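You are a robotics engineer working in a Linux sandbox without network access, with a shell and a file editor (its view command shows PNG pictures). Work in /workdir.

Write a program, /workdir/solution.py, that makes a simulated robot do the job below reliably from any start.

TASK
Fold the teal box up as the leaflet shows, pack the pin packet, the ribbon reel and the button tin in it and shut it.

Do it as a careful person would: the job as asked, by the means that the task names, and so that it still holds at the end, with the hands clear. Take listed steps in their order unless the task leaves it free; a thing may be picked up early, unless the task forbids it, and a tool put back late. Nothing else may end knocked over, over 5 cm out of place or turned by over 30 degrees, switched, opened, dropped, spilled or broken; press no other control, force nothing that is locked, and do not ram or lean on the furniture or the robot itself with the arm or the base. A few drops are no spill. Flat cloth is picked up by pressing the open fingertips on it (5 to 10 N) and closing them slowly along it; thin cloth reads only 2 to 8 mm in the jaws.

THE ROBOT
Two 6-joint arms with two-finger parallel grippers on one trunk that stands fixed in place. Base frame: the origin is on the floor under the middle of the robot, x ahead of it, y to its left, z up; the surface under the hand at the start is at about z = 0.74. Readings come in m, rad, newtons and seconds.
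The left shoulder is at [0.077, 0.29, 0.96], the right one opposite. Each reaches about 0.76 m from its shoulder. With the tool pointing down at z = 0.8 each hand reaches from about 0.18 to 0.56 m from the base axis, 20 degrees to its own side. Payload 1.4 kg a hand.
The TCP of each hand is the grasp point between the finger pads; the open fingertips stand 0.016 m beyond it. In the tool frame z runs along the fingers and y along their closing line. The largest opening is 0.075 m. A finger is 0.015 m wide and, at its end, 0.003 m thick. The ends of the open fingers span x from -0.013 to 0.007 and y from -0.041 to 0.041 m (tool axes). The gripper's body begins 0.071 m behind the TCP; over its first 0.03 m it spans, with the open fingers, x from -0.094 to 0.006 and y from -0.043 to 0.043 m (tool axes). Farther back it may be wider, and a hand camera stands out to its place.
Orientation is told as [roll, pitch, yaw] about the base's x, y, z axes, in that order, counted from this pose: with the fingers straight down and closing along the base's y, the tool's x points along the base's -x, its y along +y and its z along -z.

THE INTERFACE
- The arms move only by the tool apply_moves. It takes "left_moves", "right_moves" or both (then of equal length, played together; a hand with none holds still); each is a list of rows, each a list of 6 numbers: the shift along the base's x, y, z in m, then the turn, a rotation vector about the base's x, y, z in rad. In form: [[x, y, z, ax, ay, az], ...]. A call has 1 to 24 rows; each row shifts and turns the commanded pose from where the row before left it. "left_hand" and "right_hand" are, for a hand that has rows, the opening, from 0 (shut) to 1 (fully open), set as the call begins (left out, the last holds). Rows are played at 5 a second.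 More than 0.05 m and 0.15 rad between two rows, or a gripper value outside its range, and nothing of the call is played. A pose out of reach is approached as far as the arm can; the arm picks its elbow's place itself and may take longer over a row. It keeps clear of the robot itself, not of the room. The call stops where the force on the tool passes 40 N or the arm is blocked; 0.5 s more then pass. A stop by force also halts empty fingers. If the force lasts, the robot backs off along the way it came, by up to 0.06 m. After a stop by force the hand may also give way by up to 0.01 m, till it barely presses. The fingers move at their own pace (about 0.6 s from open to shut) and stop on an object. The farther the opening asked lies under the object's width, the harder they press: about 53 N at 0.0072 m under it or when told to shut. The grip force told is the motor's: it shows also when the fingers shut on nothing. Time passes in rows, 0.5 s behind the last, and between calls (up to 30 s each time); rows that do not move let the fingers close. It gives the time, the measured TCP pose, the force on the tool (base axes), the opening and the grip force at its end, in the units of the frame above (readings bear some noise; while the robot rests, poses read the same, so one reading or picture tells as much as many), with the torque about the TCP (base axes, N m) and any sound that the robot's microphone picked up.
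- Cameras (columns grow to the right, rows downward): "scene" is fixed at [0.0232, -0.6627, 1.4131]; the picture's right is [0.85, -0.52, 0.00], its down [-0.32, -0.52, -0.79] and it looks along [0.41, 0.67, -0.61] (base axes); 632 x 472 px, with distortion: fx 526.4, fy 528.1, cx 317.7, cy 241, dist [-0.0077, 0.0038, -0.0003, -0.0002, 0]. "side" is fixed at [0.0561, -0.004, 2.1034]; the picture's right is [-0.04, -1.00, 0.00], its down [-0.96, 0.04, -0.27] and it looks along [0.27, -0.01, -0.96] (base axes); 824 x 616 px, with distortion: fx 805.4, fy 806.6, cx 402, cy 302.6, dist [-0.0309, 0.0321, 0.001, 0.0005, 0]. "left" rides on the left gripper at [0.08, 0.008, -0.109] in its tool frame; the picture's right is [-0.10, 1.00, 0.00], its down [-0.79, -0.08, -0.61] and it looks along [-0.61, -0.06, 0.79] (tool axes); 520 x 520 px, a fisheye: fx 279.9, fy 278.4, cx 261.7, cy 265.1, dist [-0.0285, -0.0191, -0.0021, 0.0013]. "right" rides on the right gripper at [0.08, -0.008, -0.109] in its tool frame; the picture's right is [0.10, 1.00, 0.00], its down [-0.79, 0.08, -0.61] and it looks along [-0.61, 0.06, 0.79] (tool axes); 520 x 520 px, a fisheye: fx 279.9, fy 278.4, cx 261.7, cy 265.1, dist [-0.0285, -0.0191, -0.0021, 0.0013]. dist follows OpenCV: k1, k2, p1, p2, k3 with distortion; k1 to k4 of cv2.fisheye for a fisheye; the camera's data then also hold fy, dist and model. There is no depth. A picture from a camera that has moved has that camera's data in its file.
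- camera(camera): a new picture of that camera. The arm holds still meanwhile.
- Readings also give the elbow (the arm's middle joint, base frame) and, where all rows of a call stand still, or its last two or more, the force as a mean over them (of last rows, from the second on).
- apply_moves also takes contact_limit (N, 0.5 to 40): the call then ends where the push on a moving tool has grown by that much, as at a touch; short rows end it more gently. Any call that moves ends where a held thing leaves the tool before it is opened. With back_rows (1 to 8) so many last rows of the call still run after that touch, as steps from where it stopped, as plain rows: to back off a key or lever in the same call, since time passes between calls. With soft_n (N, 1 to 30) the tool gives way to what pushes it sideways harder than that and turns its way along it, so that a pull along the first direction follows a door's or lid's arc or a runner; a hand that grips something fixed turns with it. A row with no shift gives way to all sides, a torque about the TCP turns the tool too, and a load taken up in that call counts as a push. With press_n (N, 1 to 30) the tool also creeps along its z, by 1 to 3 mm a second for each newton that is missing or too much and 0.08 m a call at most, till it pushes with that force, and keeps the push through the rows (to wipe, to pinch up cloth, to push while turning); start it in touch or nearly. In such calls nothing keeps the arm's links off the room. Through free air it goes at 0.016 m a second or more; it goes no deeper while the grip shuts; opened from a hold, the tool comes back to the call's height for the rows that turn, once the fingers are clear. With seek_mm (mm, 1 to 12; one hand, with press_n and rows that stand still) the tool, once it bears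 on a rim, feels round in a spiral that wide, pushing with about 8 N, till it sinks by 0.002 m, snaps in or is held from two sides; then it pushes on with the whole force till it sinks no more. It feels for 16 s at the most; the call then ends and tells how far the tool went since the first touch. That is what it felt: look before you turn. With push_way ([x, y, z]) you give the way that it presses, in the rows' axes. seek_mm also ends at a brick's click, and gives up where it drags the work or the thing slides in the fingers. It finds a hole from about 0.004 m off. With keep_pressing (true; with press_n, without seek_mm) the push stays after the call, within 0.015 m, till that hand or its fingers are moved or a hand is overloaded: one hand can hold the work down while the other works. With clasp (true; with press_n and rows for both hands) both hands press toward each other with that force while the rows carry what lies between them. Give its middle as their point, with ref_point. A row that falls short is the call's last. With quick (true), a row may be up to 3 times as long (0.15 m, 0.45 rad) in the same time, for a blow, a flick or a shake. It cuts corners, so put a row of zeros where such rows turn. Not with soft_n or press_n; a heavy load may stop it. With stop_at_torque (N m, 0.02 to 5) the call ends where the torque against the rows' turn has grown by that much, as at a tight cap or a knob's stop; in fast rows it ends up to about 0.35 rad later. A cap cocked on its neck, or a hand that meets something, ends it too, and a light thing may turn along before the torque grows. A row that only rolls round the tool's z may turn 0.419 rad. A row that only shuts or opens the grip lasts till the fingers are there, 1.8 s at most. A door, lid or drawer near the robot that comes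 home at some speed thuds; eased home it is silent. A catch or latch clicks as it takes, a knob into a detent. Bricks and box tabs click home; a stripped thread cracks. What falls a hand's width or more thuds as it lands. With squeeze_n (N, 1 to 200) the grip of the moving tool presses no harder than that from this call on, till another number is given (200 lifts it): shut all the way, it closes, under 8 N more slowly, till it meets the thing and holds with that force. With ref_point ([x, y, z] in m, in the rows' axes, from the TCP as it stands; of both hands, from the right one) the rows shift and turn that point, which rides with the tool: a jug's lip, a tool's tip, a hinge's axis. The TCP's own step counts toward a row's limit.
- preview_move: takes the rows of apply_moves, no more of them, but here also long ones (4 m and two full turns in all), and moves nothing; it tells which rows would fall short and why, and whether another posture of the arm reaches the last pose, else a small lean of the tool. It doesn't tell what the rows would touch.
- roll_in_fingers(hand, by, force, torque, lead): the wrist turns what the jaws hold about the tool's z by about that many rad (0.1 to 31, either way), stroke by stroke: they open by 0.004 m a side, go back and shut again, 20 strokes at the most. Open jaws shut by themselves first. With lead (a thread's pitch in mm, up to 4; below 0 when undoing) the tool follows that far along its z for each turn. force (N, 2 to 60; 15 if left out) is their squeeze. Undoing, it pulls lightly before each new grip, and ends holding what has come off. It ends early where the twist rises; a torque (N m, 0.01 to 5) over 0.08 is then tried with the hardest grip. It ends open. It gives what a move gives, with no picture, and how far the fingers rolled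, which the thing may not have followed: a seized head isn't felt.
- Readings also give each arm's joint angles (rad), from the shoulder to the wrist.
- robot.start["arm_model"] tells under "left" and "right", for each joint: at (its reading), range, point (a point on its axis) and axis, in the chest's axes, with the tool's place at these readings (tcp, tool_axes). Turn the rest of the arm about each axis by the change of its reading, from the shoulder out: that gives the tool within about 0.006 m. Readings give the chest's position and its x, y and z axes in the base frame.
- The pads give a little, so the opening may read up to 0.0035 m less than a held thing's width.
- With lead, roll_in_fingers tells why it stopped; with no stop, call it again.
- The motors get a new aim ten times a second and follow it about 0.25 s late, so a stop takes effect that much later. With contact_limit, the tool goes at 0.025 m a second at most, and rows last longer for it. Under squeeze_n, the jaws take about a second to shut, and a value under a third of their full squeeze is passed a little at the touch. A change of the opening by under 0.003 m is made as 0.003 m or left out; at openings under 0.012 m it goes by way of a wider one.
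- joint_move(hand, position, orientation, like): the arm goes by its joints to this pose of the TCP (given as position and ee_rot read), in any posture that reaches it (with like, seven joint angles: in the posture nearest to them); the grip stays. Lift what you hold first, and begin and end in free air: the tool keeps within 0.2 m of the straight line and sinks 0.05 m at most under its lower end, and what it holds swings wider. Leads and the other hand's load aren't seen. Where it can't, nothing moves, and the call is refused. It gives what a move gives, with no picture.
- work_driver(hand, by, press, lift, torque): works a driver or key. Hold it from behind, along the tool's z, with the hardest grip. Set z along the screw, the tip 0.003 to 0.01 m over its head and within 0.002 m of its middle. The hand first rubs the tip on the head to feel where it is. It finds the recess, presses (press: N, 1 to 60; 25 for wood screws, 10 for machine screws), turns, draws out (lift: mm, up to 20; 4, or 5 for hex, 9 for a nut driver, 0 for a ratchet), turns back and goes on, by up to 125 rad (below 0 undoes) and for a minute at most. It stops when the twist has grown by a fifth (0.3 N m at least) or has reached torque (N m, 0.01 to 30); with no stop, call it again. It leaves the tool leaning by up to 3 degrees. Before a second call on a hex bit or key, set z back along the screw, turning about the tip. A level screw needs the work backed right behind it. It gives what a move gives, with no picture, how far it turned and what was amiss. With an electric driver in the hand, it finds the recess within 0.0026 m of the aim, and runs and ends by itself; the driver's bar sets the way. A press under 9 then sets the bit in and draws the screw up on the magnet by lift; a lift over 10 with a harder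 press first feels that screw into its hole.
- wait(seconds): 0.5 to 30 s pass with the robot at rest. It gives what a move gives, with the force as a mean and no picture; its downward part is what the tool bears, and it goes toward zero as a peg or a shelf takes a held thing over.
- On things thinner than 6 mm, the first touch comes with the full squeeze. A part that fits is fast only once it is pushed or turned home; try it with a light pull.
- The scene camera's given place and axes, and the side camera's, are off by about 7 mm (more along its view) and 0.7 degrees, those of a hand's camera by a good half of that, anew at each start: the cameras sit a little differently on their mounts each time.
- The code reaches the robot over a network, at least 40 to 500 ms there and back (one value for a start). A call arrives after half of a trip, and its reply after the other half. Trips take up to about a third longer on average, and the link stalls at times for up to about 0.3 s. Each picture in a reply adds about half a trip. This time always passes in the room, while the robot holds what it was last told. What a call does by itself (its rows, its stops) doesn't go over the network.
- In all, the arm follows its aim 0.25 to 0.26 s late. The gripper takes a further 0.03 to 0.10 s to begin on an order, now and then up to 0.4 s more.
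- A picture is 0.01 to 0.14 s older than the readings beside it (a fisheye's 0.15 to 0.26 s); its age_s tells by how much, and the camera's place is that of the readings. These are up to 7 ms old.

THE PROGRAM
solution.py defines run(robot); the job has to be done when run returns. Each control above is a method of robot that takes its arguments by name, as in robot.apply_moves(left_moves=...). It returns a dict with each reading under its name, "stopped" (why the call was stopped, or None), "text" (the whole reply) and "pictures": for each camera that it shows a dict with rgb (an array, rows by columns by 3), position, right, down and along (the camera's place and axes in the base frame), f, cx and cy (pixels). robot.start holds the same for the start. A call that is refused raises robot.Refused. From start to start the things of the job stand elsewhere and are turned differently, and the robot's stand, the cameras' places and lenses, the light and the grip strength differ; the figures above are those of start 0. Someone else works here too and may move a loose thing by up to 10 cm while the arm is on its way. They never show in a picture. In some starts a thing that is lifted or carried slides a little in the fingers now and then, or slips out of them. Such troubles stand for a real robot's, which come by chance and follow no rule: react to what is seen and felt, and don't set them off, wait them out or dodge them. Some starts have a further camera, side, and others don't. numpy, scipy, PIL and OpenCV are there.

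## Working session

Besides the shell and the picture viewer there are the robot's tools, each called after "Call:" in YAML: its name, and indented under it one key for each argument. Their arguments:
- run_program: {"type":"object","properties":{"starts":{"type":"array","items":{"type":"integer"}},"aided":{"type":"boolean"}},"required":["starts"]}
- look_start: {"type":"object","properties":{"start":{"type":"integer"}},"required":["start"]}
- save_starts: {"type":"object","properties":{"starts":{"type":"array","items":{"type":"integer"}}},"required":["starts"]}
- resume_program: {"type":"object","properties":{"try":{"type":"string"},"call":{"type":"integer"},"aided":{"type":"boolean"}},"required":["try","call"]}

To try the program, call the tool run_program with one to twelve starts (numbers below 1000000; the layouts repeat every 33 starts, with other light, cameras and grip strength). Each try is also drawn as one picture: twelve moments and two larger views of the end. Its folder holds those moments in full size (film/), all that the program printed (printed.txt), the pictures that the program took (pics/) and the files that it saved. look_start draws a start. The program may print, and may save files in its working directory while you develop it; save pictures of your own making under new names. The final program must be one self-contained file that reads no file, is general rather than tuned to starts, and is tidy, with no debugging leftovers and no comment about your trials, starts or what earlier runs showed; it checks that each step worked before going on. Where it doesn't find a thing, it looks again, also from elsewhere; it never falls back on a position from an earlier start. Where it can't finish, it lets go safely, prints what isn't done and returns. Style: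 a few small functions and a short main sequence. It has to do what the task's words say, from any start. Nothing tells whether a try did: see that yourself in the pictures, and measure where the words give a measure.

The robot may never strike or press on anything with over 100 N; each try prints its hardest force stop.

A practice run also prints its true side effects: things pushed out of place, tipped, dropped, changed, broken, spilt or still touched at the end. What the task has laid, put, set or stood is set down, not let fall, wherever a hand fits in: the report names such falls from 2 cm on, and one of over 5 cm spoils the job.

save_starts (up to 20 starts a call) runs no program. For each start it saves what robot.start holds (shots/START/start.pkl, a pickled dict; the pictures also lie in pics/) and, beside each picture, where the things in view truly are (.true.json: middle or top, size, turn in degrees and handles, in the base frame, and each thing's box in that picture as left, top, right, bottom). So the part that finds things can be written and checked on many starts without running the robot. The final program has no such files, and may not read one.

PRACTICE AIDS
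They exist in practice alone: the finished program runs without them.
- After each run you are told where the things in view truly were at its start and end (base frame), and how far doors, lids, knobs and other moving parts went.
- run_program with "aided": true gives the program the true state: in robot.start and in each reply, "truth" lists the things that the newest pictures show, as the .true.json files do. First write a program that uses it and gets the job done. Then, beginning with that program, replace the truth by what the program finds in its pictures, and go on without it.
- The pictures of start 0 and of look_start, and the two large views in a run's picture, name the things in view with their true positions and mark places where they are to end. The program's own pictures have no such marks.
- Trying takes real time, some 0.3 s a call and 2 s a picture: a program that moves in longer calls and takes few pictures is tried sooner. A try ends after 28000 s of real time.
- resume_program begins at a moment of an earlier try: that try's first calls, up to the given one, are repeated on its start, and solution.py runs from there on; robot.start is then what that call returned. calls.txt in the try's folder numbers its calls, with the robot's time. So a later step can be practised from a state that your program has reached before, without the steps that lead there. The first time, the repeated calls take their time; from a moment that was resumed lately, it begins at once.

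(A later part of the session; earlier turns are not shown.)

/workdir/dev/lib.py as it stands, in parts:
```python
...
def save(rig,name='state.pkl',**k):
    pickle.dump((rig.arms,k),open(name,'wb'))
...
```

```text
truly, parts that move: teal box right side turns from 90 (shut) to 0 (open) degrees: 0 at the start, 0 to 135.5 on the way, 89.7 at the end; teal box right front ear turns from 90 (shut) to 0 (open) degrees: -0 at the start, -2.4 to 150 on the way, 89.5 at the end; teal box right back ear turns from 90 (shut) to 0 (open) degrees: 0 at the start, -2.4 to 150.8 on the way, 89.6 at the end; teal box front wall turns from 90 (shut) to 0 (open) degrees: -0 at the start, -0.1 to 91.4 on the way, 89.4 at the end; teal box wall top turns from 90 (shut) to 0 (open) degrees: -0 at the start, -0 to 96.8 on the way, 82.1 at the end; teal box back wall turns from 90 (shut) to 0 (open) degrees: -0 at the start, -0.8 to 90.6 on the way, 87.3 at the end; teal box inner wall turns from 90 (shut) to 0 (open) degrees: 0 at the start, 0 to 111.7 on the way, 96.9 at the end; teal box left side turns from 90 (shut) to 0 (open) degrees: 0 at the start, 0 to 138.4 on the way, 89.7 at the end
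trying again: the outer finger has missed the edge
trying again: the front wall's tabs do not catch

start 228: the program ran to its end; ended at 1236 s after 618 calls; force stops 0; side effects: none; picture: runs/091_start228/film.png
truly, at the start (base frame, m): teal box middle [0.408, -0.023, 0.741], turned -117.0 degrees; pin packet middle [0.608, 0.198, 0.756], turned -127.0 degrees; teal box inside top [0.409, -0.024, 0.743], turned -117.0 degrees; ribbon reel middle [0.547, 0.243, 0.756], turned 50.0 degrees; button tin middle [0.495, 0.298, 0.756], turned -138.0 degrees; teal box right front ear middle [0.272, -0.068, 0.741], turned to -0.0 degrees (shut 90.0, open 0.0); teal box wall top middle [0.299, 0.034, 0.741], turned to -0.0 degrees (shut 90.0, open 0.0); teal box front wall middle [0.321, 0.022, 0.741], turned to -0.0 degrees (shut 90.0, open 0.0); teal box inner wall middle [0.277, 0.045, 0.741], turned to 0.0 degrees (shut 90.0, open 0.0); teal box right side middle [0.361, -0.114, 0.741], turned to 0.0 degrees (shut 90.0, open 0.0); teal box left front ear middle [0.366, 0.115, 0.741], turned to -0.0 degrees (shut 90.0, open 0.0); teal box right back ear middle [0.447, -0.159, 0.741], turned to 0.0 degrees (shut 90.0, open 0.0); teal box left side middle [0.455, 0.069, 0.741], turned to 0.0 degrees (shut 90.0, open 0.0); teal box back wall middle [0.495, -0.068, 0.741], turned to -0.0 degrees (shut 90.0, open 0.0); teal box left back ear middle [0.542, 0.024, 0.741], turned to 0.0 degrees (shut 90.0, open 0.0); teal box right lid wing middle [0.538, -0.195, 0.741], turned to 0.0 degrees (shut 90.0, open 0.0)
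truly, at the end (base frame, m): teal box middle [0.397, -0.175, 0.741], turned 180.0 degrees; pin packet middle [0.361, -0.176, 0.753], turned 90.0 degrees; ribbon reel middle [0.43, -0.211, 0.753], turned -112.0 degrees; button tin middle [0.428, -0.155, 0.753], turned 52.0 degrees; teal box right back ear middle [0.339, -0.248, 0.763], turned to 89.3 degrees (shut 90.0, open 0.0); teal box back wall middle [0.396, -0.252, 0.763], turned to 87.3 degrees (shut 90.0, open 0.0); teal box right lid wing middle [0.32, -0.179, 0.765], turned to 91.5 degrees (shut 90.0, open 0.0); teal box right side middle [0.315, -0.174, 0.763], turned to 89.7 degrees (shut 90.0, open 0.0); teal box left back ear middle [0.453, -0.249, 0.763], turned to 89.4 degrees (shut 90.0, open 0.0); teal box lid middle [0.397, -0.182, 0.781], turned to 95.4 degrees (shut 90.0, open 0.0); yellow t-shirt middle [0.541, 0.507, 0.772], its own corners (two of the hem, then the upper outer ends) [[0.537, 0.586, 0.741], [0.545, 0.514, 0.741], [0.443, 0.458, 0.741], [0.618, 0.562, 0.741]], the middle of its top edge [0.518, 0.423, 0.745], 20% lying open; teal box left lid wing middle [0.474, -0.18, 0.765], turned to 89.6 degrees (shut 90.0, open 0.0); teal box right front ear middle [0.343, -0.101, 0.763], turned to 89.5 degrees (shut 90.0, open 0.0); teal box left side middle [0.478, -0.175, 0.763], turned to 89.7 degrees (shut 90.0, open 0.0); teal box wall top middle [0.397, -0.101, 0.785], turned to 80.3 degrees (shut 90.0, open 0.0); goods tray middle [0.551, 0.247, 0.745], turned -130.0 degrees
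truly, parts that move: teal box right front ear turns from 90 (shut) to 0 (open) degrees: -0 at the start, -6.5 to 149.5 on the way, 89.5 at the end; teal box wall top turns from 90 (shut) to 0 (open) degrees: -0 at the start, -0 to 88.1 on the way, 80.3 at the end; teal box front wall turns from 90 (shut) to 0 (open) degrees: -0 at the start, -0.1 to 91.3 on the way, 89.4 at the end; teal box inner wall turns from 90 (shut) to 0 (open) degrees: 0 at the start, 0 to 109.3 on the way, 98.6 at the end; teal box right side turns from 90 (shut) to 0 (open) degrees: 0 at the start, 0 to 137.5 on the way, 89.7 at the end; teal box left front ear turns from 90 (shut) to 0 (open) degrees: -0 at the start, -7.6 to 156.1 on the way, 89.5 at the end; teal box right back ear turns from 90 (shut) to 0 (open) degrees: 0 at the start, -6.5 to 144.6 on the way, 89.3 at the end; teal box left side turns from 90 (shut) to 0 (open) degrees: 0 at the start, 0 to 138 on the way, 89.7 at the end
trying again: the outer finger has missed the edge

start 229: the program ran to its end; ended at 1882 s after 884 calls; force stops 0; side effects: none; picture: runs/091_start229/film.png
truly, at the start (base frame, m): teal box middle [0.437, -0.122, 0.741], turned -164.0 degrees; pin packet middle [0.421, 0.139, 0.756], turned 124.0 degrees; teal box inside top [0.438, -0.124, 0.743], turned -164.0 degrees; ribbon reel middle [0.483, 0.182, 0.756], turned -59.0 degrees; button tin middle [0.552, 0.214, 0.756], turned 113.0 degrees; goods tray middle [0.485, 0.178, 0.745], turned 121.0 degrees; teal box inner wall middle [0.397, 0.02, 0.741], turned to 0.0 degrees (shut 90.0, open 0.0); teal box right front ear middle [0.311, -0.054, 0.741], turned to -0.0 degrees (shut 90.0, open 0.0);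 teal box wall top middle [0.404, -0.004, 0.741], turned to -0.0 degrees (shut 90.0, open 0.0); teal box right side middle [0.338, -0.15, 0.741], turned to 0.0 degrees (shut 90.0, open 0.0); teal box front wall middle [0.411, -0.028, 0.741], turned to -0.0 degrees (shut 90.0, open 0.0); teal box left front ear middle [0.509, 0.002, 0.741], turned to -0.0 degrees (shut 90.0, open 0.0); teal box right back ear middle [0.365, -0.244, 0.741], turned to 0.0 degrees (shut 90.0, open 0.0); yellow t-shirt middle [0.541, 0.407, 0.772], its own corners (two of the hem, then the upper outer ends) [[0.537, 0.486, 0.741], [0.545, 0.414, 0.741], [0.443, 0.358, 0.741], [0.618, 0.462, 0.741]], the middle of its top edge [0.518, 0.323, 0.745], 20% lying open; teal box back wall middle [0.464, -0.217, 0.741], turned to -0.0 degrees (shut 90.0, open 0.0); teal box left side middle [0.537, -0.094, 0.741], turned to 0.0 degrees (shut 90.0, open 0.0)
truly, at the end (base frame, m): teal box middle [0.397, -0.33, 0.741], turned -8.0 degrees; pin packet middle [0.421, 0.139, 0.756], turned 124.0 degrees; teal box inside top [0.397, -0.328, 0.743], turned -8.0 degrees; ribbon reel middle [0.483, 0.182, 0.756], turned -59.0 degrees; button tin middle [0.552, 0.214, 0.756], turned 113.0 degrees; teal box left front ear middle [0.329, -0.392, 0.768], turned to 96.1 degrees (shut 90.0, open 0.0); teal box inner wall middle [0.386, -0.415, 0.794], turned to 74.7 degrees (shut 90.0, open 0.0); teal box wall top middle [0.383, -0.432, 0.78], turned to 21.2 degrees (shut 90.0, open 0.0); teal box left side middle [0.312, -0.319, 0.763], turned to 78.6 degrees (shut 90.0, open 0.0); teal box front wall middle [0.385, -0.419, 0.759], turned to 53.9 degrees (shut 90.0, open 0.0); teal box right front ear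 middle [0.447, -0.407, 0.768], turned to 97.6 degrees (shut 90.0, open 0.0); teal box left back ear middle [0.346, -0.249, 0.767], turned to 89.5 degrees (shut 90.0, open 0.0); teal box right side middle [0.482, -0.341, 0.763], turned to 78.6 degrees (shut 90.0, open 0.0); teal box back wall middle [0.41, -0.233, 0.744], turned to 6.1 degrees (shut 90.0, open 0.0); teal box right back ear middle [0.469, -0.264, 0.767], turned to 85.3 degrees (shut 90.0, open 0.0); yellow t-shirt middle [0.541, 0.407, 0.772], its own corners (two of the hem, then the upper outer ends) [[0.537, 0.486, 0.741], [0.545, 0.414, 0.741], [0.443, 0.358, 0.741], [0.618, 0.462, 0.741]], the middle of its top edge [0.518, 0.323, 0.745], 20% lying open
truly, parts that move: teal box inner wall turns from 90 (shut) to 0 (open) degrees: 0 at the start, -0.1 to 139.8 on the way, 74.7 at the end; teal box right front ear turns from 90 (shut) to 0 (open) degrees: -0 at the start, -8.1 to 164.5 on the way, 97.6 at the end; teal box wall top turns from 90 (shut) to 0 (open) degrees: -0 at the start, -0.1 to 64 on the way, 21.2 at the end; teal box right side turns from 90 (shut) to 0 (open) degrees: 0 at the start, 0 to 140 on the way, 78.6 at the end; teal box front wall turns from 90 (shut) to 0 (open) degrees: -0 at the start, -0.1 to 93.6 on the way, 53.9 at the end; teal box left front ear turns from 90 (shut) to 0 (open) degrees: -0 at the start, -7.7 to 161 on the way, 96.1 at the end; teal box right back ear turns from 90 (shut) to 0 (open) degrees: 0 at the start, -8.3 to 147.8 on the way, 85.3 at the end; teal box back wall turns from 90 (shut) to 0 (open) degrees: -0 at the start, -1.2 to 8.8 on the way, 6.1 at the end
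trying again: the outer finger has missed the edge
trying again: the outer finger has missed the edge
trying again: the front wall does not stay rolled in
trying again: a finger has come down on something
trying again: the box has moved
trying again: the box has moved
trying again: the box has moved
trying again: the box has moved
trying again: a finger has come down on something
trying again: the box has moved
trying again: the box has moved
trying again: the box has moved
trying again: a finger has come down on something
trying again: a finger has come down on something
trying again: the front wall does not stay rolled in
Not done: locking the front wall, folding the back wall and the lid, packing, shutting the box

start 230: the program ran to its end; ended at 1307 s after 581 calls; force stops 1, the hardest at 40 N; side effects: none; picture: runs/091_start230/film.png
truly, at the start (base frame, m): teal box middle [0.392, -0.139, 0.741], turned -171.0 degrees; pin packet middle [0.399, 0.262, 0.756], turned 13.0 degrees; teal box inside top [0.393, -0.141, 0.743], turned -171.0 degrees; ribbon reel middle [0.417, 0.189, 0.756], turned -170.0 degrees; button tin middle [0.421, 0.113, 0.756], turned 2.0 degrees; goods tray middle [0.412, 0.188, 0.745], turned 10.0 degrees; teal box right front ear middle [0.275, -0.056, 0.741], turned to -0.0 degrees (shut 90.0, open 0.0); teal box right side middle [0.291, -0.155, 0.741], turned to 0.0 degrees (shut 90.0, open 0.0); teal box front wall middle [0.377, -0.042, 0.741], turned to -0.0 degrees (shut 90.0, open 0.0); teal box wall top middle [0.373, -0.018, 0.741], turned to -0.0 degrees (shut 90.0, open 0.0); teal box inner wall middle [0.37, 0.007, 0.741], turned to 0.0 degrees (shut 90.0, open 0.0); teal box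 right back ear middle [0.306, -0.252, 0.741], turned to 0.0 degrees (shut 90.0, open 0.0); yellow t-shirt middle [0.541, 0.457, 0.772], its own corners (two of the hem, then the upper outer ends) [[0.537, 0.536, 0.741], [0.545, 0.464, 0.741], [0.443, 0.408, 0.741], [0.618, 0.512, 0.741]], the middle of its top edge [0.518, 0.373, 0.745], 20% lying open; teal box left front ear middle [0.479, -0.024, 0.741], turned to -0.0 degrees (shut 90.0, open 0.0); teal box back wall middle [0.408, -0.236, 0.741], turned to -0.0 degrees (shut 90.0, open 0.0); teal box left side middle [0.494, -0.123, 0.741], turned to 0.0 degrees (shut 90.0, open 0.0)
truly, at the end (base frame, m): teal box middle [0.388, -0.178, 0.741], turned 179.0 degrees; pin packet middle [0.353, -0.19, 0.753], turned -90.0 degrees; teal box inside top [0.388, -0.18, 0.743], turned 179.0 degrees; ribbon reel middle [0.419, -0.218, 0.753], turned 37.0 degrees; button tin middle [0.42, -0.152, 0.753], turned -142.0 degrees; teal box right back ear middle [0.33, -0.251, 0.763], turned to 89.3 degrees (shut 90.0, open 0.0); teal box back wall middle [0.387, -0.256, 0.763], turned to 87.3 degrees (shut 90.0, open 0.0); teal box right lid wing middle [0.312, -0.182, 0.765], turned to 94.4 degrees (shut 90.0, open 0.0); teal box right side middle [0.306, -0.177, 0.763], turned to 89.7 degrees (shut 90.0, open 0.0); teal box left back ear middle [0.444, -0.252, 0.763], turned to 89.6 degrees (shut 90.0, open 0.0); teal box lid middle [0.388, -0.185, 0.781], turned to 95.4 degrees (shut 90.0, open 0.0); yellow t-shirt middle [0.541, 0.457, 0.772], its own corners (two of the hem, then the upper outer ends) [[0.537, 0.536, 0.741], [0.545, 0.464, 0.741], [0.443, 0.408, 0.741], [0.618, 0.512, 0.741]], the middle of its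 top edge [0.518, 0.373, 0.745], 20% lying open; goods tray middle [0.412, 0.188, 0.745], turned 10.0 degrees; teal box left lid wing middle [0.465, -0.184, 0.765], turned to 89.9 degrees (shut 90.0, open 0.0); teal box right front ear middle [0.335, -0.104, 0.763], turned to 89.5 degrees (shut 90.0, open 0.0); teal box left side middle [0.47, -0.179, 0.763], turned to 89.7 degrees (shut 90.0, open 0.0)
truly, parts that move: teal box right front ear turns from 90 (shut) to 0 (open) degrees: -0 at the start, -9.8 to 153.3 on the way, 89.5 at the end; teal box right side turns from 90 (shut) to 0 (open) degrees: 0 at the start, 0 to 140.9 on the way, 89.7 at the end; teal box front wall turns from 90 (shut) to 0 (open) degrees: -0 at the start, -0 to 90.7 on the way, 89.4 at the end; teal box wall top turns from 90 (shut) to 0 (open) degrees: -0 at the start, -0 to 89 on the way, 80.8 at the end; teal box inner wall turns from 90 (shut) to 0 (open) degrees: 0 at the start, 0 to 109.7 on the way, 98.2 at the end; teal box right back ear turns from 90 (shut) to 0 (open) degrees: 0 at the start, -10.2 to 140.8 on the way, 89.3 at the end; teal box left front ear turns from 90 (shut) to 0 (open) degrees: -0 at the start, -21.5 to 156.3 on the way, 89.5 at the end; teal box back wall turns from 90 (shut) to 0 (open) degrees: -0 at the start, -2.7 to 90.6 on the way, 87.3 at the end
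trying again: a move was cut short: stopped in row 2 (right hand): the force on the tool passed its limit at 40 N (the readings are from after the stop); the commanded pose is now the measured one

start 231: the program ran to its end; ended at 1414 s after 591 calls; force stops 1, the hardest at 40 N; side effects: none; picture: runs/091_start231/film.png
truly, at the start (base frame, m): teal box middle [0.394, -0.15, 0.741], turned -110.0 degrees; pin packet middle [0.333, 0.212, 0.756], turned 30.0 degrees; teal box inside top [0.395, -0.15, 0.743], turned -110.0 degrees; ribbon reel middle [0.371, 0.148, 0.756], turned -153.0 degrees; button tin middle [0.397, 0.076, 0.756], turned 19.0 degrees; teal box inner wall middle [0.255, -0.098, 0.741], turned to 0.0 degrees (shut 90.0, open 0.0); teal box wall top middle [0.278, -0.107, 0.741], turned to -0.0 degrees (shut 90.0, open 0.0); goods tray middle [0.366, 0.145, 0.745], turned 27.0 degrees; teal box front wall middle [0.302, -0.115, 0.741], turned to -0.0 degrees (shut 90.0, open 0.0); teal box left front ear middle [0.336, -0.018, 0.741], turned to -0.0 degrees (shut 90.0, open 0.0); teal box right front ear middle [0.264, -0.211, 0.741], turned to -0.0 degrees (shut 90.0, open 0.0); teal box left side middle [0.43, -0.053, 0.741], turned to 0.0 degrees (shut 90.0, open 0.0); teal box right side middle [0.358, -0.246, 0.741], turned to 0.0 degrees (shut 90.0, open 0.0); teal box back wall middle [0.486, -0.184, 0.741], turned to -0.0 degrees (shut 90.0, open 0.0); teal box left back ear middle [0.521, -0.087, 0.741], turned to 0.0 degrees (shut 90.0, open 0.0); teal box right back ear middle [0.449, -0.28, 0.741], turned to 0.0 degrees (shut 90.0, open 0.0)
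truly, at the end (base frame, m): teal box middle [0.408, -0.175, 0.741], turned 178.0 degrees; pin packet middle [0.369, -0.187, 0.753], turned -91.0 degrees; ribbon reel middle [0.435, -0.216, 0.753], turned 34.0 degrees; button tin middle [0.437, -0.155, 0.753], turned -22.0 degrees; teal box right back ear middle [0.349, -0.246, 0.763], turned to 89.5 degrees (shut 90.0, open 0.0); teal box back wall middle [0.406, -0.252, 0.763], turned to 87.3 degrees (shut 90.0, open 0.0); teal box right lid wing middle [0.332, -0.177, 0.765], turned to 93.7 degrees (shut 90.0, open 0.0); teal box right side middle [0.327, -0.172, 0.763], turned to 89.7 degrees (shut 90.0, open 0.0); teal box left back ear middle [0.463, -0.25, 0.763], turned to 89.3 degrees (shut 90.0, open 0.0); yellow t-shirt middle [0.541, 0.407, 0.772], its own corners (two of the hem, then the upper outer ends) [[0.537, 0.486, 0.741], [0.545, 0.414, 0.741], [0.443, 0.358, 0.741], [0.618, 0.462, 0.741]], the middle of its top edge [0.518, 0.323, 0.745], 20% lying open; teal box lid middle [0.408, -0.182, 0.781], turned to 95.4 degrees (shut 90.0, open 0.0); goods tray middle [0.367, 0.146, 0.745], turned 27.0 degrees; teal box left lid wing middle [0.485, -0.182, 0.765], turned to 89.9 degrees (shut 90.0, open 0.0); teal box right front ear middle [0.356, -0.099, 0.763], turned to 89.5 degrees (shut 90.0, open 0.0); teal box left side middle [0.49, -0.177, 0.763], turned to 89.7 degrees (shut 90.0, open 0.0); teal box wall top middle [0.411, -0.101, 0.785], turned to 80.1 degrees (shut 90.0, open 0.0)
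truly, parts that move: teal box inner wall turns from 90 (shut) to 0 (open) degrees: 0 at the start, 0 to 110.9 on the way, 98.8 at the end; teal box wall top turns from 90 (shut) to 0 (open) degrees: -0 at the start, -0 to 90.9 on the way, 80.1 at the end; teal box front wall turns from 90 (shut) to 0 (open) degrees: -0 at the start, -0.1 to 90.7 on the way, 89.4 at the end; teal box left front ear turns from 90 (shut) to 0 (open) degrees: -0 at the start, -30.1 to 155.9 on the way, 89.5 at the end; teal box right front ear turns from 90 (shut) to 0 (open) degrees: -0 at the start, -12.3 to 145.3 on the way, 89.5 at the end; teal box left side turns from 90 (shut) to 0 (open) degrees: 0 at the start, 0 to 147 on the way, 89.7 at the end; teal box right side turns from 90 (shut) to 0 (open) degrees: 0 at the start, 0 to 142.1 on the way, 89.7 at the end; teal box back wall turns from 90 (shut) to 0 (open) degrees: -0 at the start, -3.1 to 90.6 on the way, 87.3 at the end
trying again: the outer finger has missed the edge
trying again: a move was cut short: stopped in row 2 (right hand): the force on the tool passed its limit at 40 N (the readings are from after the stop); the commanded pose is now the measured one

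start 232: the program ran to its end; ended at 1234 s after 627 calls; force stops 0; side effects: none; picture: runs/091_start232/film.png
truly, at the start (base frame, m): teal box middle [0.384, -0.097, 0.741], turned -163.0 degrees; pin packet middle [0.398, 0.299, 0.756], turned -19.0 degrees; teal box inside top [0.384, -0.099, 0.743], turned -163.0 degrees; ribbon reel middle [0.375, 0.227, 0.756], turned 158.0 degrees; button tin middle [0.339, 0.16, 0.756], turned -30.0 degrees; teal box right side middle [0.285, -0.127, 0.741], turned to 0.0 degrees (shut 90.0, open 0.0); teal box right front ear middle [0.256, -0.032, 0.741], turned to -0.0 degrees (shut 90.0, open 0.0); teal box front wall middle [0.355, -0.003, 0.741], turned to -0.0 degrees (shut 90.0, open 0.0); teal box wall top middle [0.348, 0.021, 0.741], turned to -0.0 degrees (shut 90.0, open 0.0); teal box inner wall middle [0.34, 0.044, 0.741], turned to 0.0 degrees (shut 90.0, open 0.0); teal box right back ear middle [0.314, -0.221, 0.741], turned to 0.0 degrees (shut 90.0, open 0.0); teal box back wall middle [0.413, -0.191, 0.741], turned to -0.0 degrees (shut 90.0, open 0.0); teal box left side middle [0.482, -0.067, 0.741], turned to 0.0 degrees (shut 90.0, open 0.0); teal box left front ear middle [0.453, 0.029, 0.741], turned to -0.0 degrees (shut 90.0, open 0.0); teal box left back ear middle [0.511, -0.16, 0.741], turned to 0.0 degrees (shut 90.0, open 0.0); goods tray middle [0.371, 0.229, 0.745], turned -22.0 degrees
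truly, at the end (base frame, m): teal box middle [0.398, -0.172, 0.741], turned 179.0 degrees; pin packet middle [0.361, -0.176, 0.753], turned -88.0 degrees; teal box inside top [0.398, -0.174, 0.743], turned 179.0 degrees; ribbon reel middle [0.428, -0.208, 0.753], turned 1.0 degrees; button tin middle [0.419, -0.151, 0.753], turned -50.0 degrees; teal box right back ear middle [0.34, -0.245, 0.763], turned to 89.5 degrees (shut 90.0, open 0.0); teal box back wall middle [0.397, -0.25, 0.763], turned to 87.3 degrees (shut 90.0, open 0.0); goods tray middle [0.371, 0.229, 0.745], turned -22.0 degrees; teal box right lid wing middle [0.322, -0.177, 0.765], turned to 91.9 degrees (shut 90.0, open 0.0); teal box right side middle [0.316, -0.172, 0.763], turned to 89.7 degrees (shut 90.0, open 0.0); teal box left back ear middle [0.455, -0.246, 0.763], turned to 89.6 degrees (shut 90.0, open 0.0); teal box lid middle [0.398, -0.18, 0.781], turned to 95.4 degrees (shut 90.0, open 0.0); yellow t-shirt middle [0.541, 0.507, 0.772], its own corners (two of the hem, then the upper outer ends) [[0.537, 0.586, 0.741], [0.545, 0.514, 0.741], [0.443, 0.458, 0.741], [0.618, 0.562, 0.741]], the middle of its top edge [0.518, 0.423, 0.745], 20% lying open; teal box left lid wing middle [0.475, -0.178, 0.765], turned to 89.8 degrees (shut 90.0, open 0.0); teal box right front ear middle [0.344, -0.099, 0.763], turned to 89.5 degrees (shut 90.0, open 0.0); teal box left side middle [0.48, -0.173, 0.763], turned to 89.7 degrees (shut 90.0, open 0.0)
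truly, parts that move: teal box right side turns from 90 (shut) to 0 (open) degrees: 0 at the start, 0 to 139.9 on the way, 89.7 at the end; teal box right front ear turns from 90 (shut) to 0 (open) degrees: -0 at the start, -11.5 to 151.2 on the way, 89.5 at the end; teal box front wall turns from 90 (shut) to 0 (open) degrees: -0 at the start, -0.1 to 91.1 on the way, 89.4 at the end; teal box wall top turns from 90 (shut) to 0 (open) degrees: -0 at the start, -0 to 87.2 on the way, 83.6 at the end; teal box inner wall turns from 90 (shut) to 0 (open) degrees: 0 at the start, 0 to 113.4 on the way, 95.4 at the end; teal box right back ear turns from 90 (shut) to 0 (open) degrees: 0 at the start, -11.5 to 149.8 on the way, 89.5 at the end; teal box back wall turns from 90 (shut) to 0 (open) degrees: -0 at the start, -1.6 to 90.6 on the way, 87.3 at the end; teal box left side turns from 90 (shut) to 0 (open) degrees: 0 at the start, 0 to 141 on the way, 89.7 at the end
trying again: the outer finger has missed the edge
trying again: the outer finger has missed the edge

start 233: the program ran to its end; ended at 1299 s after 600 calls; force stops 0; side effects: none; picture: runs/091_start233/film.png
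truly, at the start (base frame, m): teal box middle [0.409, -0.32, 0.741], turned -157.0 degrees; pin packet middle [0.487, 0.037, 0.756], turned -118.0 degrees; teal box inside top [0.41, -0.321, 0.743], turned -157.0 degrees; ribbon reel middle [0.42, 0.071, 0.756], turned 59.0 degrees; button tin middle [0.359, 0.117, 0.756], turned -129.0 degrees; teal box right side middle [0.314, -0.359, 0.741], turned to 0.0 degrees (shut 90.0, open 0.0); teal box right front ear middle [0.275, -0.267, 0.741], turned to -0.0 degrees (shut 90.0, open 0.0); teal box front wall middle [0.371, -0.229, 0.741], turned to -0.0 degrees (shut 90.0, open 0.0); teal box wall top middle [0.362, -0.206, 0.741], turned to -0.0 degrees (shut 90.0, open 0.0); teal box inner wall middle [0.352, -0.183, 0.741], turned to 0.0 degrees (shut 90.0, open 0.0); teal box right back ear middle [0.351, -0.449, 0.741], turned to 0.0 degrees (shut 90.0, open 0.0); teal box back wall middle [0.447, -0.41, 0.741], turned to -0.0 degrees (shut 90.0, open 0.0); teal box left side middle [0.504, -0.28, 0.741], turned to 0.0 degrees (shut 90.0, open 0.0); teal box left front ear middle [0.465, -0.187, 0.741], turned to -0.0 degrees (shut 90.0, open 0.0); yellow t-shirt middle [0.541, 0.307, 0.772], its own corners (two of the hem, then the upper outer ends) [[0.537, 0.386, 0.741], [0.545, 0.314, 0.741], [0.443, 0.258, 0.741], [0.618, 0.362, 0.741]], the middle of its top edge [0.518, 0.223, 0.745], 20% lying open; teal box left back ear middle [0.541, -0.37, 0.741], turned to 0.0 degrees (shut 90.0, open 0.0)
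truly, at the end (base frame, m): teal box middle [0.399, -0.188, 0.741], turned 178.0 degrees; pin packet middle [0.363, -0.192, 0.753], turned -90.0 degrees; teal box inside top [0.399, -0.19, 0.743], turned 178.0 degrees; ribbon reel middle [0.425, -0.227, 0.753], turned -105.0 degrees; button tin middle [0.428, -0.167, 0.753], turned -145.0 degrees; teal box right back ear middle [0.339, -0.26, 0.763], turned to 89.3 degrees (shut 90.0, open 0.0); teal box back wall middle [0.396, -0.266, 0.763], turned to 87.3 degrees (shut 90.0, open 0.0); teal box right lid wing middle [0.323, -0.19, 0.765], turned to 93.9 degrees (shut 90.0, open 0.0); teal box right side middle [0.318, -0.185, 0.763], turned to 89.7 degrees (shut 90.0, open 0.0); teal box lid middle [0.399, -0.195, 0.781], turned to 95.4 degrees (shut 90.0, open 0.0); teal box left back ear middle [0.454, -0.264, 0.763], turned to 89.5 degrees (shut 90.0, open 0.0); yellow t-shirt middle [0.541, 0.307, 0.772], its own corners (two of the hem, then the upper outer ends) [[0.537, 0.386, 0.741], [0.545, 0.314, 0.741], [0.443, 0.258, 0.741], [0.618, 0.362, 0.741]], the middle of its top edge [0.518, 0.223, 0.745], 20% lying open; teal box left lid wing middle [0.476, -0.196, 0.765], turned to 89.8 degrees (shut 90.0, open 0.0); teal box right front ear middle [0.348, -0.113, 0.763], turned to 89.5 degrees (shut 90.0, open 0.0); teal box left side middle [0.481, -0.192, 0.763], turned to 89.7 degrees (shut 90.0, open 0.0); teal box wall top middle [0.402, -0.115, 0.785], turned to 86.4 degrees (shut 90.0, open 0.0)
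truly, parts that move: teal box right side turns from 90 (shut) to 0 (open) degrees: 0 at the start, 0 to 136.9 on the way, 89.7 at the end; teal box right front ear turns from 90 (shut) to 0 (open) degrees: -0 at the start, -5.3 to 152.2 on the way, 89.5 at the end; teal box front wall turns from 90 (shut) to 0 (open) degrees: -0 at the start, -0 to 92.2 on the way, 89.3 at the end; teal box wall top turns from 90 (shut) to 0 (open) degrees: -0 at the start, -0 to 90.2 on the way, 86.4 at the end; teal box inner wall turns from 90 (shut) to 0 (open) degrees: 0 at the start, 0 to 110.5 on the way, 92.6 at the end; teal box right back ear turns from 90 (shut) to 0 (open) degrees: 0 at the start, -5.3 to 149.5 on the way, 89.3 at the end; teal box back wall turns from 90 (shut) to 0 (open) degrees: -0 at the start, -2.2 to 90.6 on the way, 87.3 at the end; teal box left side turns from 90 (shut) to 0 (open) degrees: 0 at the start, 0 to 138.4 on the way, 89.7 at the end
trying again: the outer finger has missed the edge
trying again: a finger has come down on something

start 234: the program ran to its end; ended at 1160 s after 593 calls; force stops 0; side effects: none; picture: runs/091_start234/film.png
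truly, at the start (base frame, m): teal box middle [0.321, -0.055, 0.741], turned -145.0 degrees; pin packet middle [0.479, 0.231, 0.756], turned -91.0 degrees; teal box inside top [0.321, -0.057, 0.743], turned -145.0 degrees; ribbon reel middle [0.404, 0.232, 0.756], turned 86.0 degrees; button tin middle [0.329, 0.246, 0.756], turned -102.0 degrees; teal box front wall middle [0.265, 0.026, 0.741], turned to -0.0 degrees (shut 90.0, open 0.0); teal box wall top middle [0.25, 0.046, 0.741], turned to -0.0 degrees (shut 90.0, open 0.0); teal box right front ear middle [0.179, -0.031, 0.741], turned to -0.0 degrees (shut 90.0, open 0.0); teal box right side middle [0.236, -0.114, 0.741], turned to 0.0 degrees (shut 90.0, open 0.0); teal box inner wall middle [0.236, 0.066, 0.741], turned to 0.0 degrees (shut 90.0, open 0.0); teal box left front ear middle [0.348, 0.086, 0.741], turned to -0.0 degrees (shut 90.0, open 0.0); teal box left side middle [0.405, 0.003, 0.741], turned to 0.0 degrees (shut 90.0, open 0.0); teal box back wall middle [0.376, -0.136, 0.741], turned to -0.0 degrees (shut 90.0, open 0.0); teal box right back ear middle [0.291, -0.194, 0.741], turned to 0.0 degrees (shut 90.0, open 0.0); goods tray middle [0.405, 0.237, 0.745], turned -94.0 degrees; teal box left back ear middle [0.461, -0.077, 0.741], turned to 0.0 degrees (shut 90.0, open 0.0)
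truly, at the end (base frame, m): teal box middle [0.396, -0.179, 0.741], turned 178.0 degrees; pin packet middle [0.36, -0.188, 0.753], turned 88.0 degrees; teal box inside top [0.395, -0.181, 0.743], turned 178.0 degrees; ribbon reel middle [0.425, -0.221, 0.753], turned -77.0 degrees; button tin middle [0.425, -0.151, 0.753], turned 97.0 degrees; teal box right back ear middle [0.335, -0.25, 0.763], turned to 89.3 degrees (shut 90.0, open 0.0); teal box back wall middle [0.392, -0.257, 0.763], turned to 87.2 degrees (shut 90.0, open 0.0); goods tray middle [0.405, 0.237, 0.745], turned -94.0 degrees; teal box right lid wing middle [0.319, -0.181, 0.765], turned to 93.2 degrees (shut 90.0, open 0.0); teal box right side middle [0.314, -0.176, 0.763], turned to 89.7 degrees (shut 90.0, open 0.0); teal box left back ear middle [0.45, -0.255, 0.763], turned to 89.3 degrees (shut 90.0, open 0.0); yellow t-shirt middle [0.541, 0.457, 0.772], its own corners (two of the hem, then the upper outer ends) [[0.537, 0.536, 0.741], [0.545, 0.464, 0.741], [0.443, 0.408, 0.741], [0.618, 0.512, 0.741]], the middle of its top edge [0.518, 0.373, 0.745], 20% lying open; teal box lid middle [0.395, -0.186, 0.781], turned to 95.4 degrees (shut 90.0, open 0.0); teal box left lid wing middle [0.472, -0.188, 0.765], turned to 89.8 degrees (shut 90.0, open 0.0); teal box right front ear middle [0.344, -0.104, 0.763], turned to 89.5 degrees (shut 90.0, open 0.0); teal box left side middle [0.477, -0.183, 0.763], turned to 89.7 degrees (shut 90.0, open 0.0)
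truly, parts that move: teal box front wall turns from 90 (shut) to 0 (open) degrees: -0 at the start, -0.1 to 91.1 on the way, 89.3 at the end; teal box wall top turns from 90 (shut) to 0 (open) degrees: -0 at the start, -0 to 86.7 on the way, 86.3 at the end; teal box right front ear turns from 90 (shut) to 0 (open) degrees: -0 at the start, -6.9 to 148.6 on the way, 89.5 at the end; teal box right side turns from 90 (shut) to 0 (open) degrees: 0 at the start, 0 to 139.5 on the way, 89.7 at the end; teal box inner wall turns from 90 (shut) to 0 (open) degrees: 0 at the start, 0 to 108.2 on the way, 92.7 at the end; teal box left front ear turns from 90 (shut) to 0 (open) degrees: -0 at the start, -9.9 to 156.2 on the way, 89.5 at the end; teal box left side turns from 90 (shut) to 0 (open) degrees: 0 at the start, 0 to 139.1 on the way, 89.7 at the end; teal box back wall turns from 90 (shut) to 0 (open) degrees: -0 at the start, -1.8 to 90.6 on the way, 87.2 at the end

start 235: the program ran to its end; ended at 1342 s after 659 calls; force stops 0; side effects: none; picture: runs/091_start235/film.png
truly, at the start (base frame, m): teal box middle [0.327, -0.017, 0.741], turned 176.0 degrees; pin packet middle [0.526, 0.308, 0.756], turned -7.0 degrees; teal box inside top [0.327, -0.019, 0.743], turned 176.0 degrees; ribbon reel middle [0.519, 0.233, 0.756], turned 170.0 degrees; button tin middle [0.497, 0.16, 0.756], turned -18.0 degrees; teal box right side middle [0.224, -0.01, 0.741], turned to 0.0 degrees (shut 90.0, open 0.0); teal box right back ear middle [0.217, -0.107, 0.741], turned to 0.0 degrees (shut 90.0, open 0.0); teal box back wall middle [0.32, -0.115, 0.741], turned to -0.0 degrees (shut 90.0, open 0.0); teal box right front ear middle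 [0.231, 0.09, 0.741], turned to -0.0 degrees (shut 90.0, open 0.0); teal box front wall middle [0.334, 0.081, 0.741], turned to -0.0 degrees (shut 90.0, open 0.0); teal box wall top middle [0.335, 0.106, 0.741], turned to -0.0 degrees (shut 90.0, open 0.0); teal box left side middle [0.43, -0.024, 0.741], turned to 0.0 degrees (shut 90.0, open 0.0); teal box inner wall middle [0.337, 0.13, 0.741], turned to 0.0 degrees (shut 90.0, open 0.0); teal box left back ear middle [0.423, -0.121, 0.741], turned to 0.0 degrees (shut 90.0, open 0.0); teal box right lid wing middle [0.22, -0.204, 0.741], turned to 0.0 degrees (shut 90.0, open 0.0); teal box lid middle [0.313, -0.208, 0.741], turned to 0.0 degrees (shut 90.0, open 0.0)
truly, at the end (base frame, m): teal box middle [0.404, -0.177, 0.741], turned 179.0 degrees; pin packet middle [0.365, -0.184, 0.753], turned -90.0 degrees; teal box inside top [0.404, -0.178, 0.743], turned 179.0 degrees; ribbon reel middle [0.434, -0.215, 0.753], turned 7.0 degrees; button tin middle [0.437, -0.155, 0.753], turned -153.0 degrees; teal box right back ear middle [0.345, -0.249, 0.763], turned to 89.3 degrees (shut 90.0, open 0.0); teal box back wall middle [0.402, -0.254, 0.763], turned to 87.3 degrees (shut 90.0, open 0.0); teal box right lid wing middle [0.328, -0.18, 0.765], turned to 94.3 degrees (shut 90.0, open 0.0); teal box right side middle [0.322, -0.175, 0.763], turned to 89.7 degrees (shut 90.0, open 0.0); teal box lid middle [0.404, -0.184, 0.781], turned to 95.4 degrees (shut 90.0, open 0.0); teal box left back ear middle [0.46, -0.251, 0.763], turned to 89.4 degrees (shut 90.0, open 0.0); yellow t-shirt middle [0.541, 0.507, 0.772], its own corners (two of the hem, then the upper outer ends) [[0.537, 0.586, 0.741], [0.545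, 0.514, 0.741], [0.443, 0.458, 0.741], [0.618, 0.562, 0.741]], the middle of its top edge [0.518, 0.423, 0.745], 20% lying open; teal box left lid wing middle [0.481, -0.183, 0.765], turned to 89.8 degrees (shut 90.0, open 0.0); teal box right front ear middle [0.351, -0.102, 0.763], turned to 89.5 degrees (shut 90.0, open 0.0); teal box left side middle [0.486, -0.179, 0.763], turned to 89.7 degrees (shut 90.0, open 0.0); teal box wall top middle [0.406, -0.103, 0.785], turned to 81.4 degrees (shut 90.0, open 0.0)
truly, parts that move: teal box right side turns from 90 (shut) to 0 (open) degrees: 0 at the start, 0 to 139.2 on the way, 89.7 at the end; teal box right back ear turns from 90 (shut) to 0 (open) degrees: 0 at the start, -10.2 to 150.1 on the way, 89.3 at the end; teal box back wall turns from 90 (shut) to 0 (open) degrees: -0 at the start, -0.6 to 90.6 on the way, 87.3 at the end; teal box right front ear turns from 90 (shut) to 0 (open) degrees: -0 at the start, -10.2 to 151 on the way, 89.5 at the end; teal box front wall turns from 90 (shut) to 0 (open) degrees: -0 at the start, -0.1 to 90.9 on the way, 89.4 at the end; teal box wall top turns from 90 (shut) to 0 (open) degrees: -0 at the start, -0 to 91.3 on the way, 81.4 at the end; teal box left side turns from 90 (shut) to 0 (open) degrees: 0 at the start, 0 to 149.2 on the way, 89.7 at the end; teal box inner wall turns from 90 (shut) to 0 (open) degrees: 0 at the start, -0.1 to 111.2 on the way, 97.5 at the end
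trying again: the right hand has no room for a step
trying again: a move was cut short: stopped in row 6 (left hand): the held thing left the tool; the commanded pose is now the measured one

start 236: the program ran to its end; ended at 1208 s after 601 calls; force stops 0; side effects: none; picture: runs/091_start236/film.png
truly, at the start (base frame, m): teal box middle [0.446, -0.124, 0.741], turned -153.0 degrees; pin packet middle [0.603, 0.094, 0.756], turned -177.0 degrees; teal box inside top [0.446, -0.126, 0.743], turned -153.0 degrees; ribbon reel middle [0.598, 0.169, 0.756], turned 0.0 degrees; button tin middle [0.608, 0.245, 0.756], turned 172.0 degrees; teal box right front ear middle [0.308, -0.083, 0.741], turned to -0.0 degrees (shut 90.0, open 0.0); teal box right side middle [0.354, -0.172, 0.741], turned to 0.0 degrees (shut 90.0, open 0.0); teal box front wall middle [0.4, -0.037, 0.741], turned to -0.0 degrees (shut 90.0, open 0.0); teal box wall top middle [0.389, -0.015, 0.741], turned to -0.0 degrees (shut 90.0, open 0.0); teal box inner wall middle [0.378, 0.007, 0.741], turned to 0.0 degrees (shut 90.0, open 0.0); teal box right back ear middle [0.399, -0.259, 0.741], turned to 0.0 degrees (shut 90.0, open 0.0); teal box back wall middle [0.491, -0.212, 0.741], turned to -0.0 degrees (shut 90.0, open 0.0); teal box left front ear middle [0.491, 0.012, 0.741], turned to -0.0 degrees (shut 90.0, open 0.0); teal box left side middle [0.537, -0.077, 0.741], turned to 0.0 degrees (shut 90.0, open 0.0); teal box right lid wing middle [0.452, -0.34, 0.741], turned to 0.0 degrees (shut 90.0, open 0.0); teal box left back ear middle [0.582, -0.164, 0.741], turned to 0.0 degrees (shut 90.0, open 0.0)
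truly, at the end (base frame, m): teal box middle [0.401, -0.168, 0.741], turned -180.0 degrees; pin packet middle [0.361, -0.173, 0.753], turned 91.0 degrees; teal box inside top [0.401, -0.17, 0.743], turned -180.0 degrees; ribbon reel middle [0.435, -0.21, 0.753], turned -126.0 degrees; button tin middle [0.432, -0.142, 0.753], turned 38.0 degrees; teal box right back ear middle [0.344, -0.242, 0.763], turned to 89.5 degrees (shut 90.0, open 0.0); teal box back wall middle [0.402, -0.246, 0.763], turned to 87.3 degrees (shut 90.0, open 0.0); teal box right lid wing middle [0.325, -0.174, 0.765], turned to 92.8 degrees (shut 90.0, open 0.0); teal box right side middle [0.32, -0.169, 0.763], turned to 89.7 degrees (shut 90.0, open 0.0); teal box lid middle [0.401, -0.176, 0.781], turned to 95.4 degrees (shut 90.0, open 0.0); teal box left back ear middle [0.459, -0.241, 0.763], turned to 89.5 degrees (shut 90.0, open 0.0); teal box left lid wing middle [0.478, -0.173, 0.765], turned to 89.8 degrees (shut 90.0, open 0.0); teal box right front ear middle [0.346, -0.095, 0.763], turned to 89.5 degrees (shut 90.0, open 0.0); yellow t-shirt middle [0.591, 0.407, 0.772], its own corners (two of the hem, then the upper outer ends) [[0.587, 0.486, 0.741], [0.595, 0.414, 0.741], [0.493, 0.358, 0.741], [0.668, 0.462, 0.741]], the middle of its top edge [0.568, 0.323, 0.745], 20% lying open; teal box left side middle [0.483, -0.168, 0.763], turned to 89.7 degrees (shut 90.0, open 0.0); teal box wall top middle [0.401, -0.095, 0.785], turned to 86.8 degrees (shut 90.0, open 0.0)
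truly, parts that move: teal box right front ear turns from 90 (shut) to 0 (open) degrees: -0 at the start, -7.7 to 151.4 on the way, 89.5 at the end; teal box right side turns from 90 (shut) to 0 (open) degrees: 0 at the start, 0 to 139.9 on the way, 89.7 at the end; teal box front wall turns from 90 (shut) to 0 (open) degrees: -0 at the start, -0.1 to 91.6 on the way, 89.3 at the end; teal box wall top turns from 90 (shut) to 0 (open) degrees: -0 at the start, -0 to 87.7 on the way, 86.8 at the end; teal box inner wall turns from 90 (shut) to 0 (open) degrees: 0 at the start, 0 to 110.9 on the way, 92.2 at the end; teal box right back ear turns from 90 (shut) to 0 (open) degrees: 0 at the start, -8.1 to 147.5 on the way, 89.5 at the end; teal box back wall turns from 90 (shut) to 0 (open) degrees: -0 at the start, -1.6 to 90.6 on the way, 87.3 at the end; teal box left front ear turns from 90 (shut) to 0 (open) degrees: -0 at the start, -6.4 to 156 on the way, 89.5 at the end
trying again: the outer finger has missed the edge
```

View /workdir/runs/091_start227/film.png

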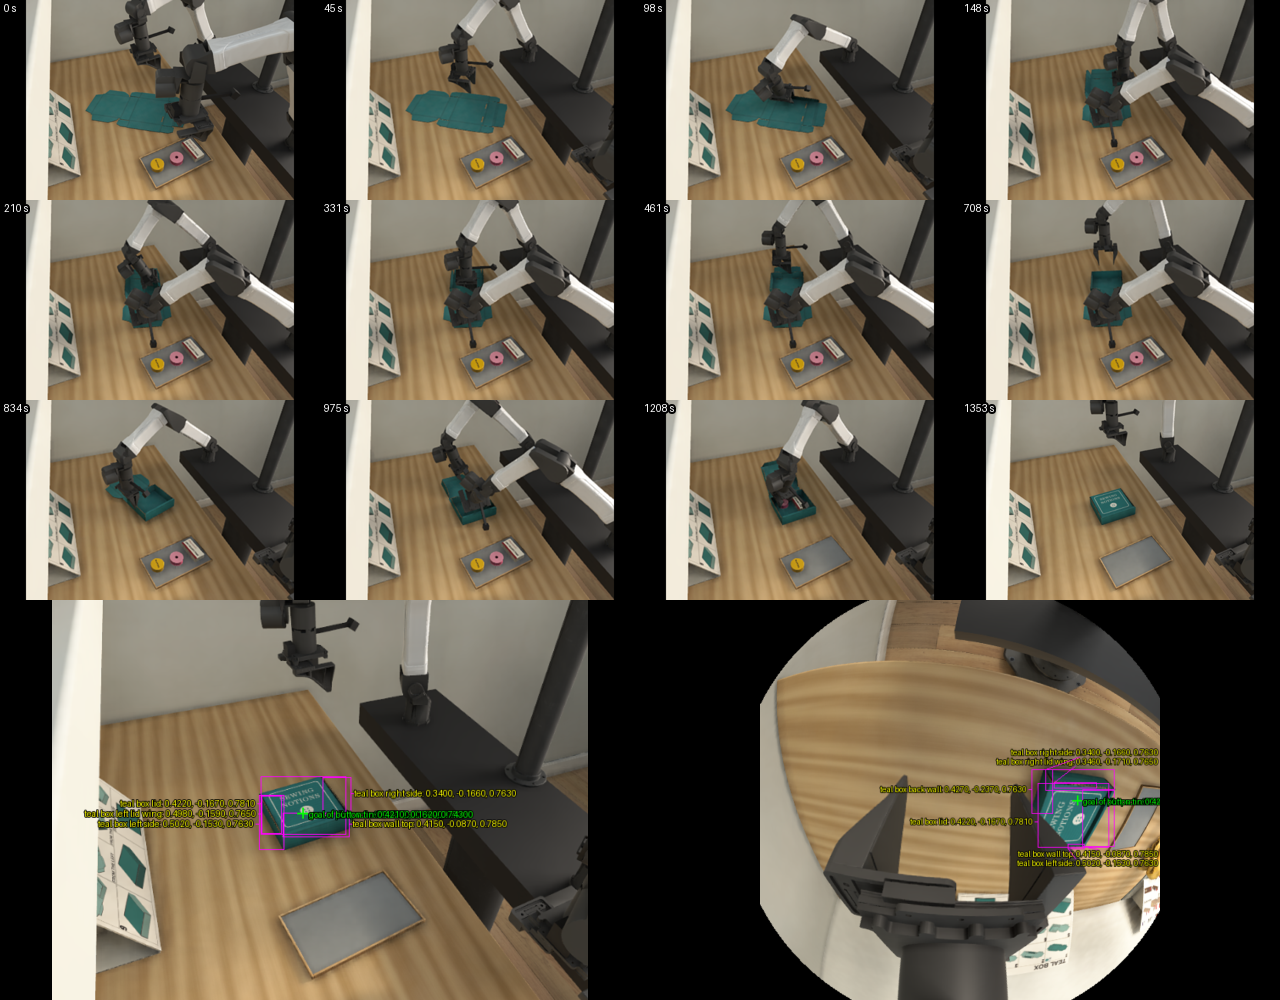

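```bash
cd /workdir; ls runs/091_start229/pics | grep png | sed 's/.png//; s/_right/r/; s/_left/l/' | tr '\n' ' '; echo; head -5 runs/091_start229/calls.txt | cut -c1-200; grep -ac . runs/091_start229/calls.txt
```

```text
000l 000r 000_scene 000_side 008r 011r 016l 020l 029r 041r 054r 065r 075r 085l 090r 101r 113r 125r 134r 147r 150r 163r 165r 177r 179r 190r 193r 204r 206r 218r 223r 233r 244r 258r 274r 283l 287r 297r 306r 316r 319r 342r 364r 388r 415r 425l 429r 456r 484r 507r 517r 524r 530l 535r 558r 586r 612r 618r 629r 636r 640l 643r 655r 659r 667l 672l 677l 680r 686l 689r 708r 715l 721l 724l 728r 738r 747l 751r 765r 769r 801r 810l 815l 820l 825l 830l 833r 839l 844r 863r 887r 893r 897r 909r 913r 916r 937r 
1 2.2 s apply_moves
2 3.2 s apply_moves
3 4.2 s apply_moves
4 6.5 s apply_moves
5 7.5 s apply_moves
884
```

```bash
cd /workdir && cat > dev/pg.py <<'E'
import sys,glob
from PIL import Image,ImageDraw
run,s=sys.argv[1:3];d=glob.glob(f'/workdir/runs/{run}_start{s}')[0]
ns=sys.argv[3:];W=4;S=380
o=Image.new('RGB',(W*S,((len(ns)+W-1)//W)*int(S*0.72)))
for k,n in enumerate(ns):
    i=Image.open(glob.glob(f'{d}/pics/{n}_*.png')[0]).convert('RGB').crop((0,0,520,375)).resize((S,int(S*0.72)));ImageDraw.Draw(i).text((4,4),n,fill=(255,255,0))
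    o.paste(i,((k%W)*S,(k//W)*int(S*0.72)))
o.save('/workdir/view/o.png')
E
python3 dev/pg.py 091 229 233 244 258 274 287 297 306 316 342 364 388 415
```

```text
(no output)
```

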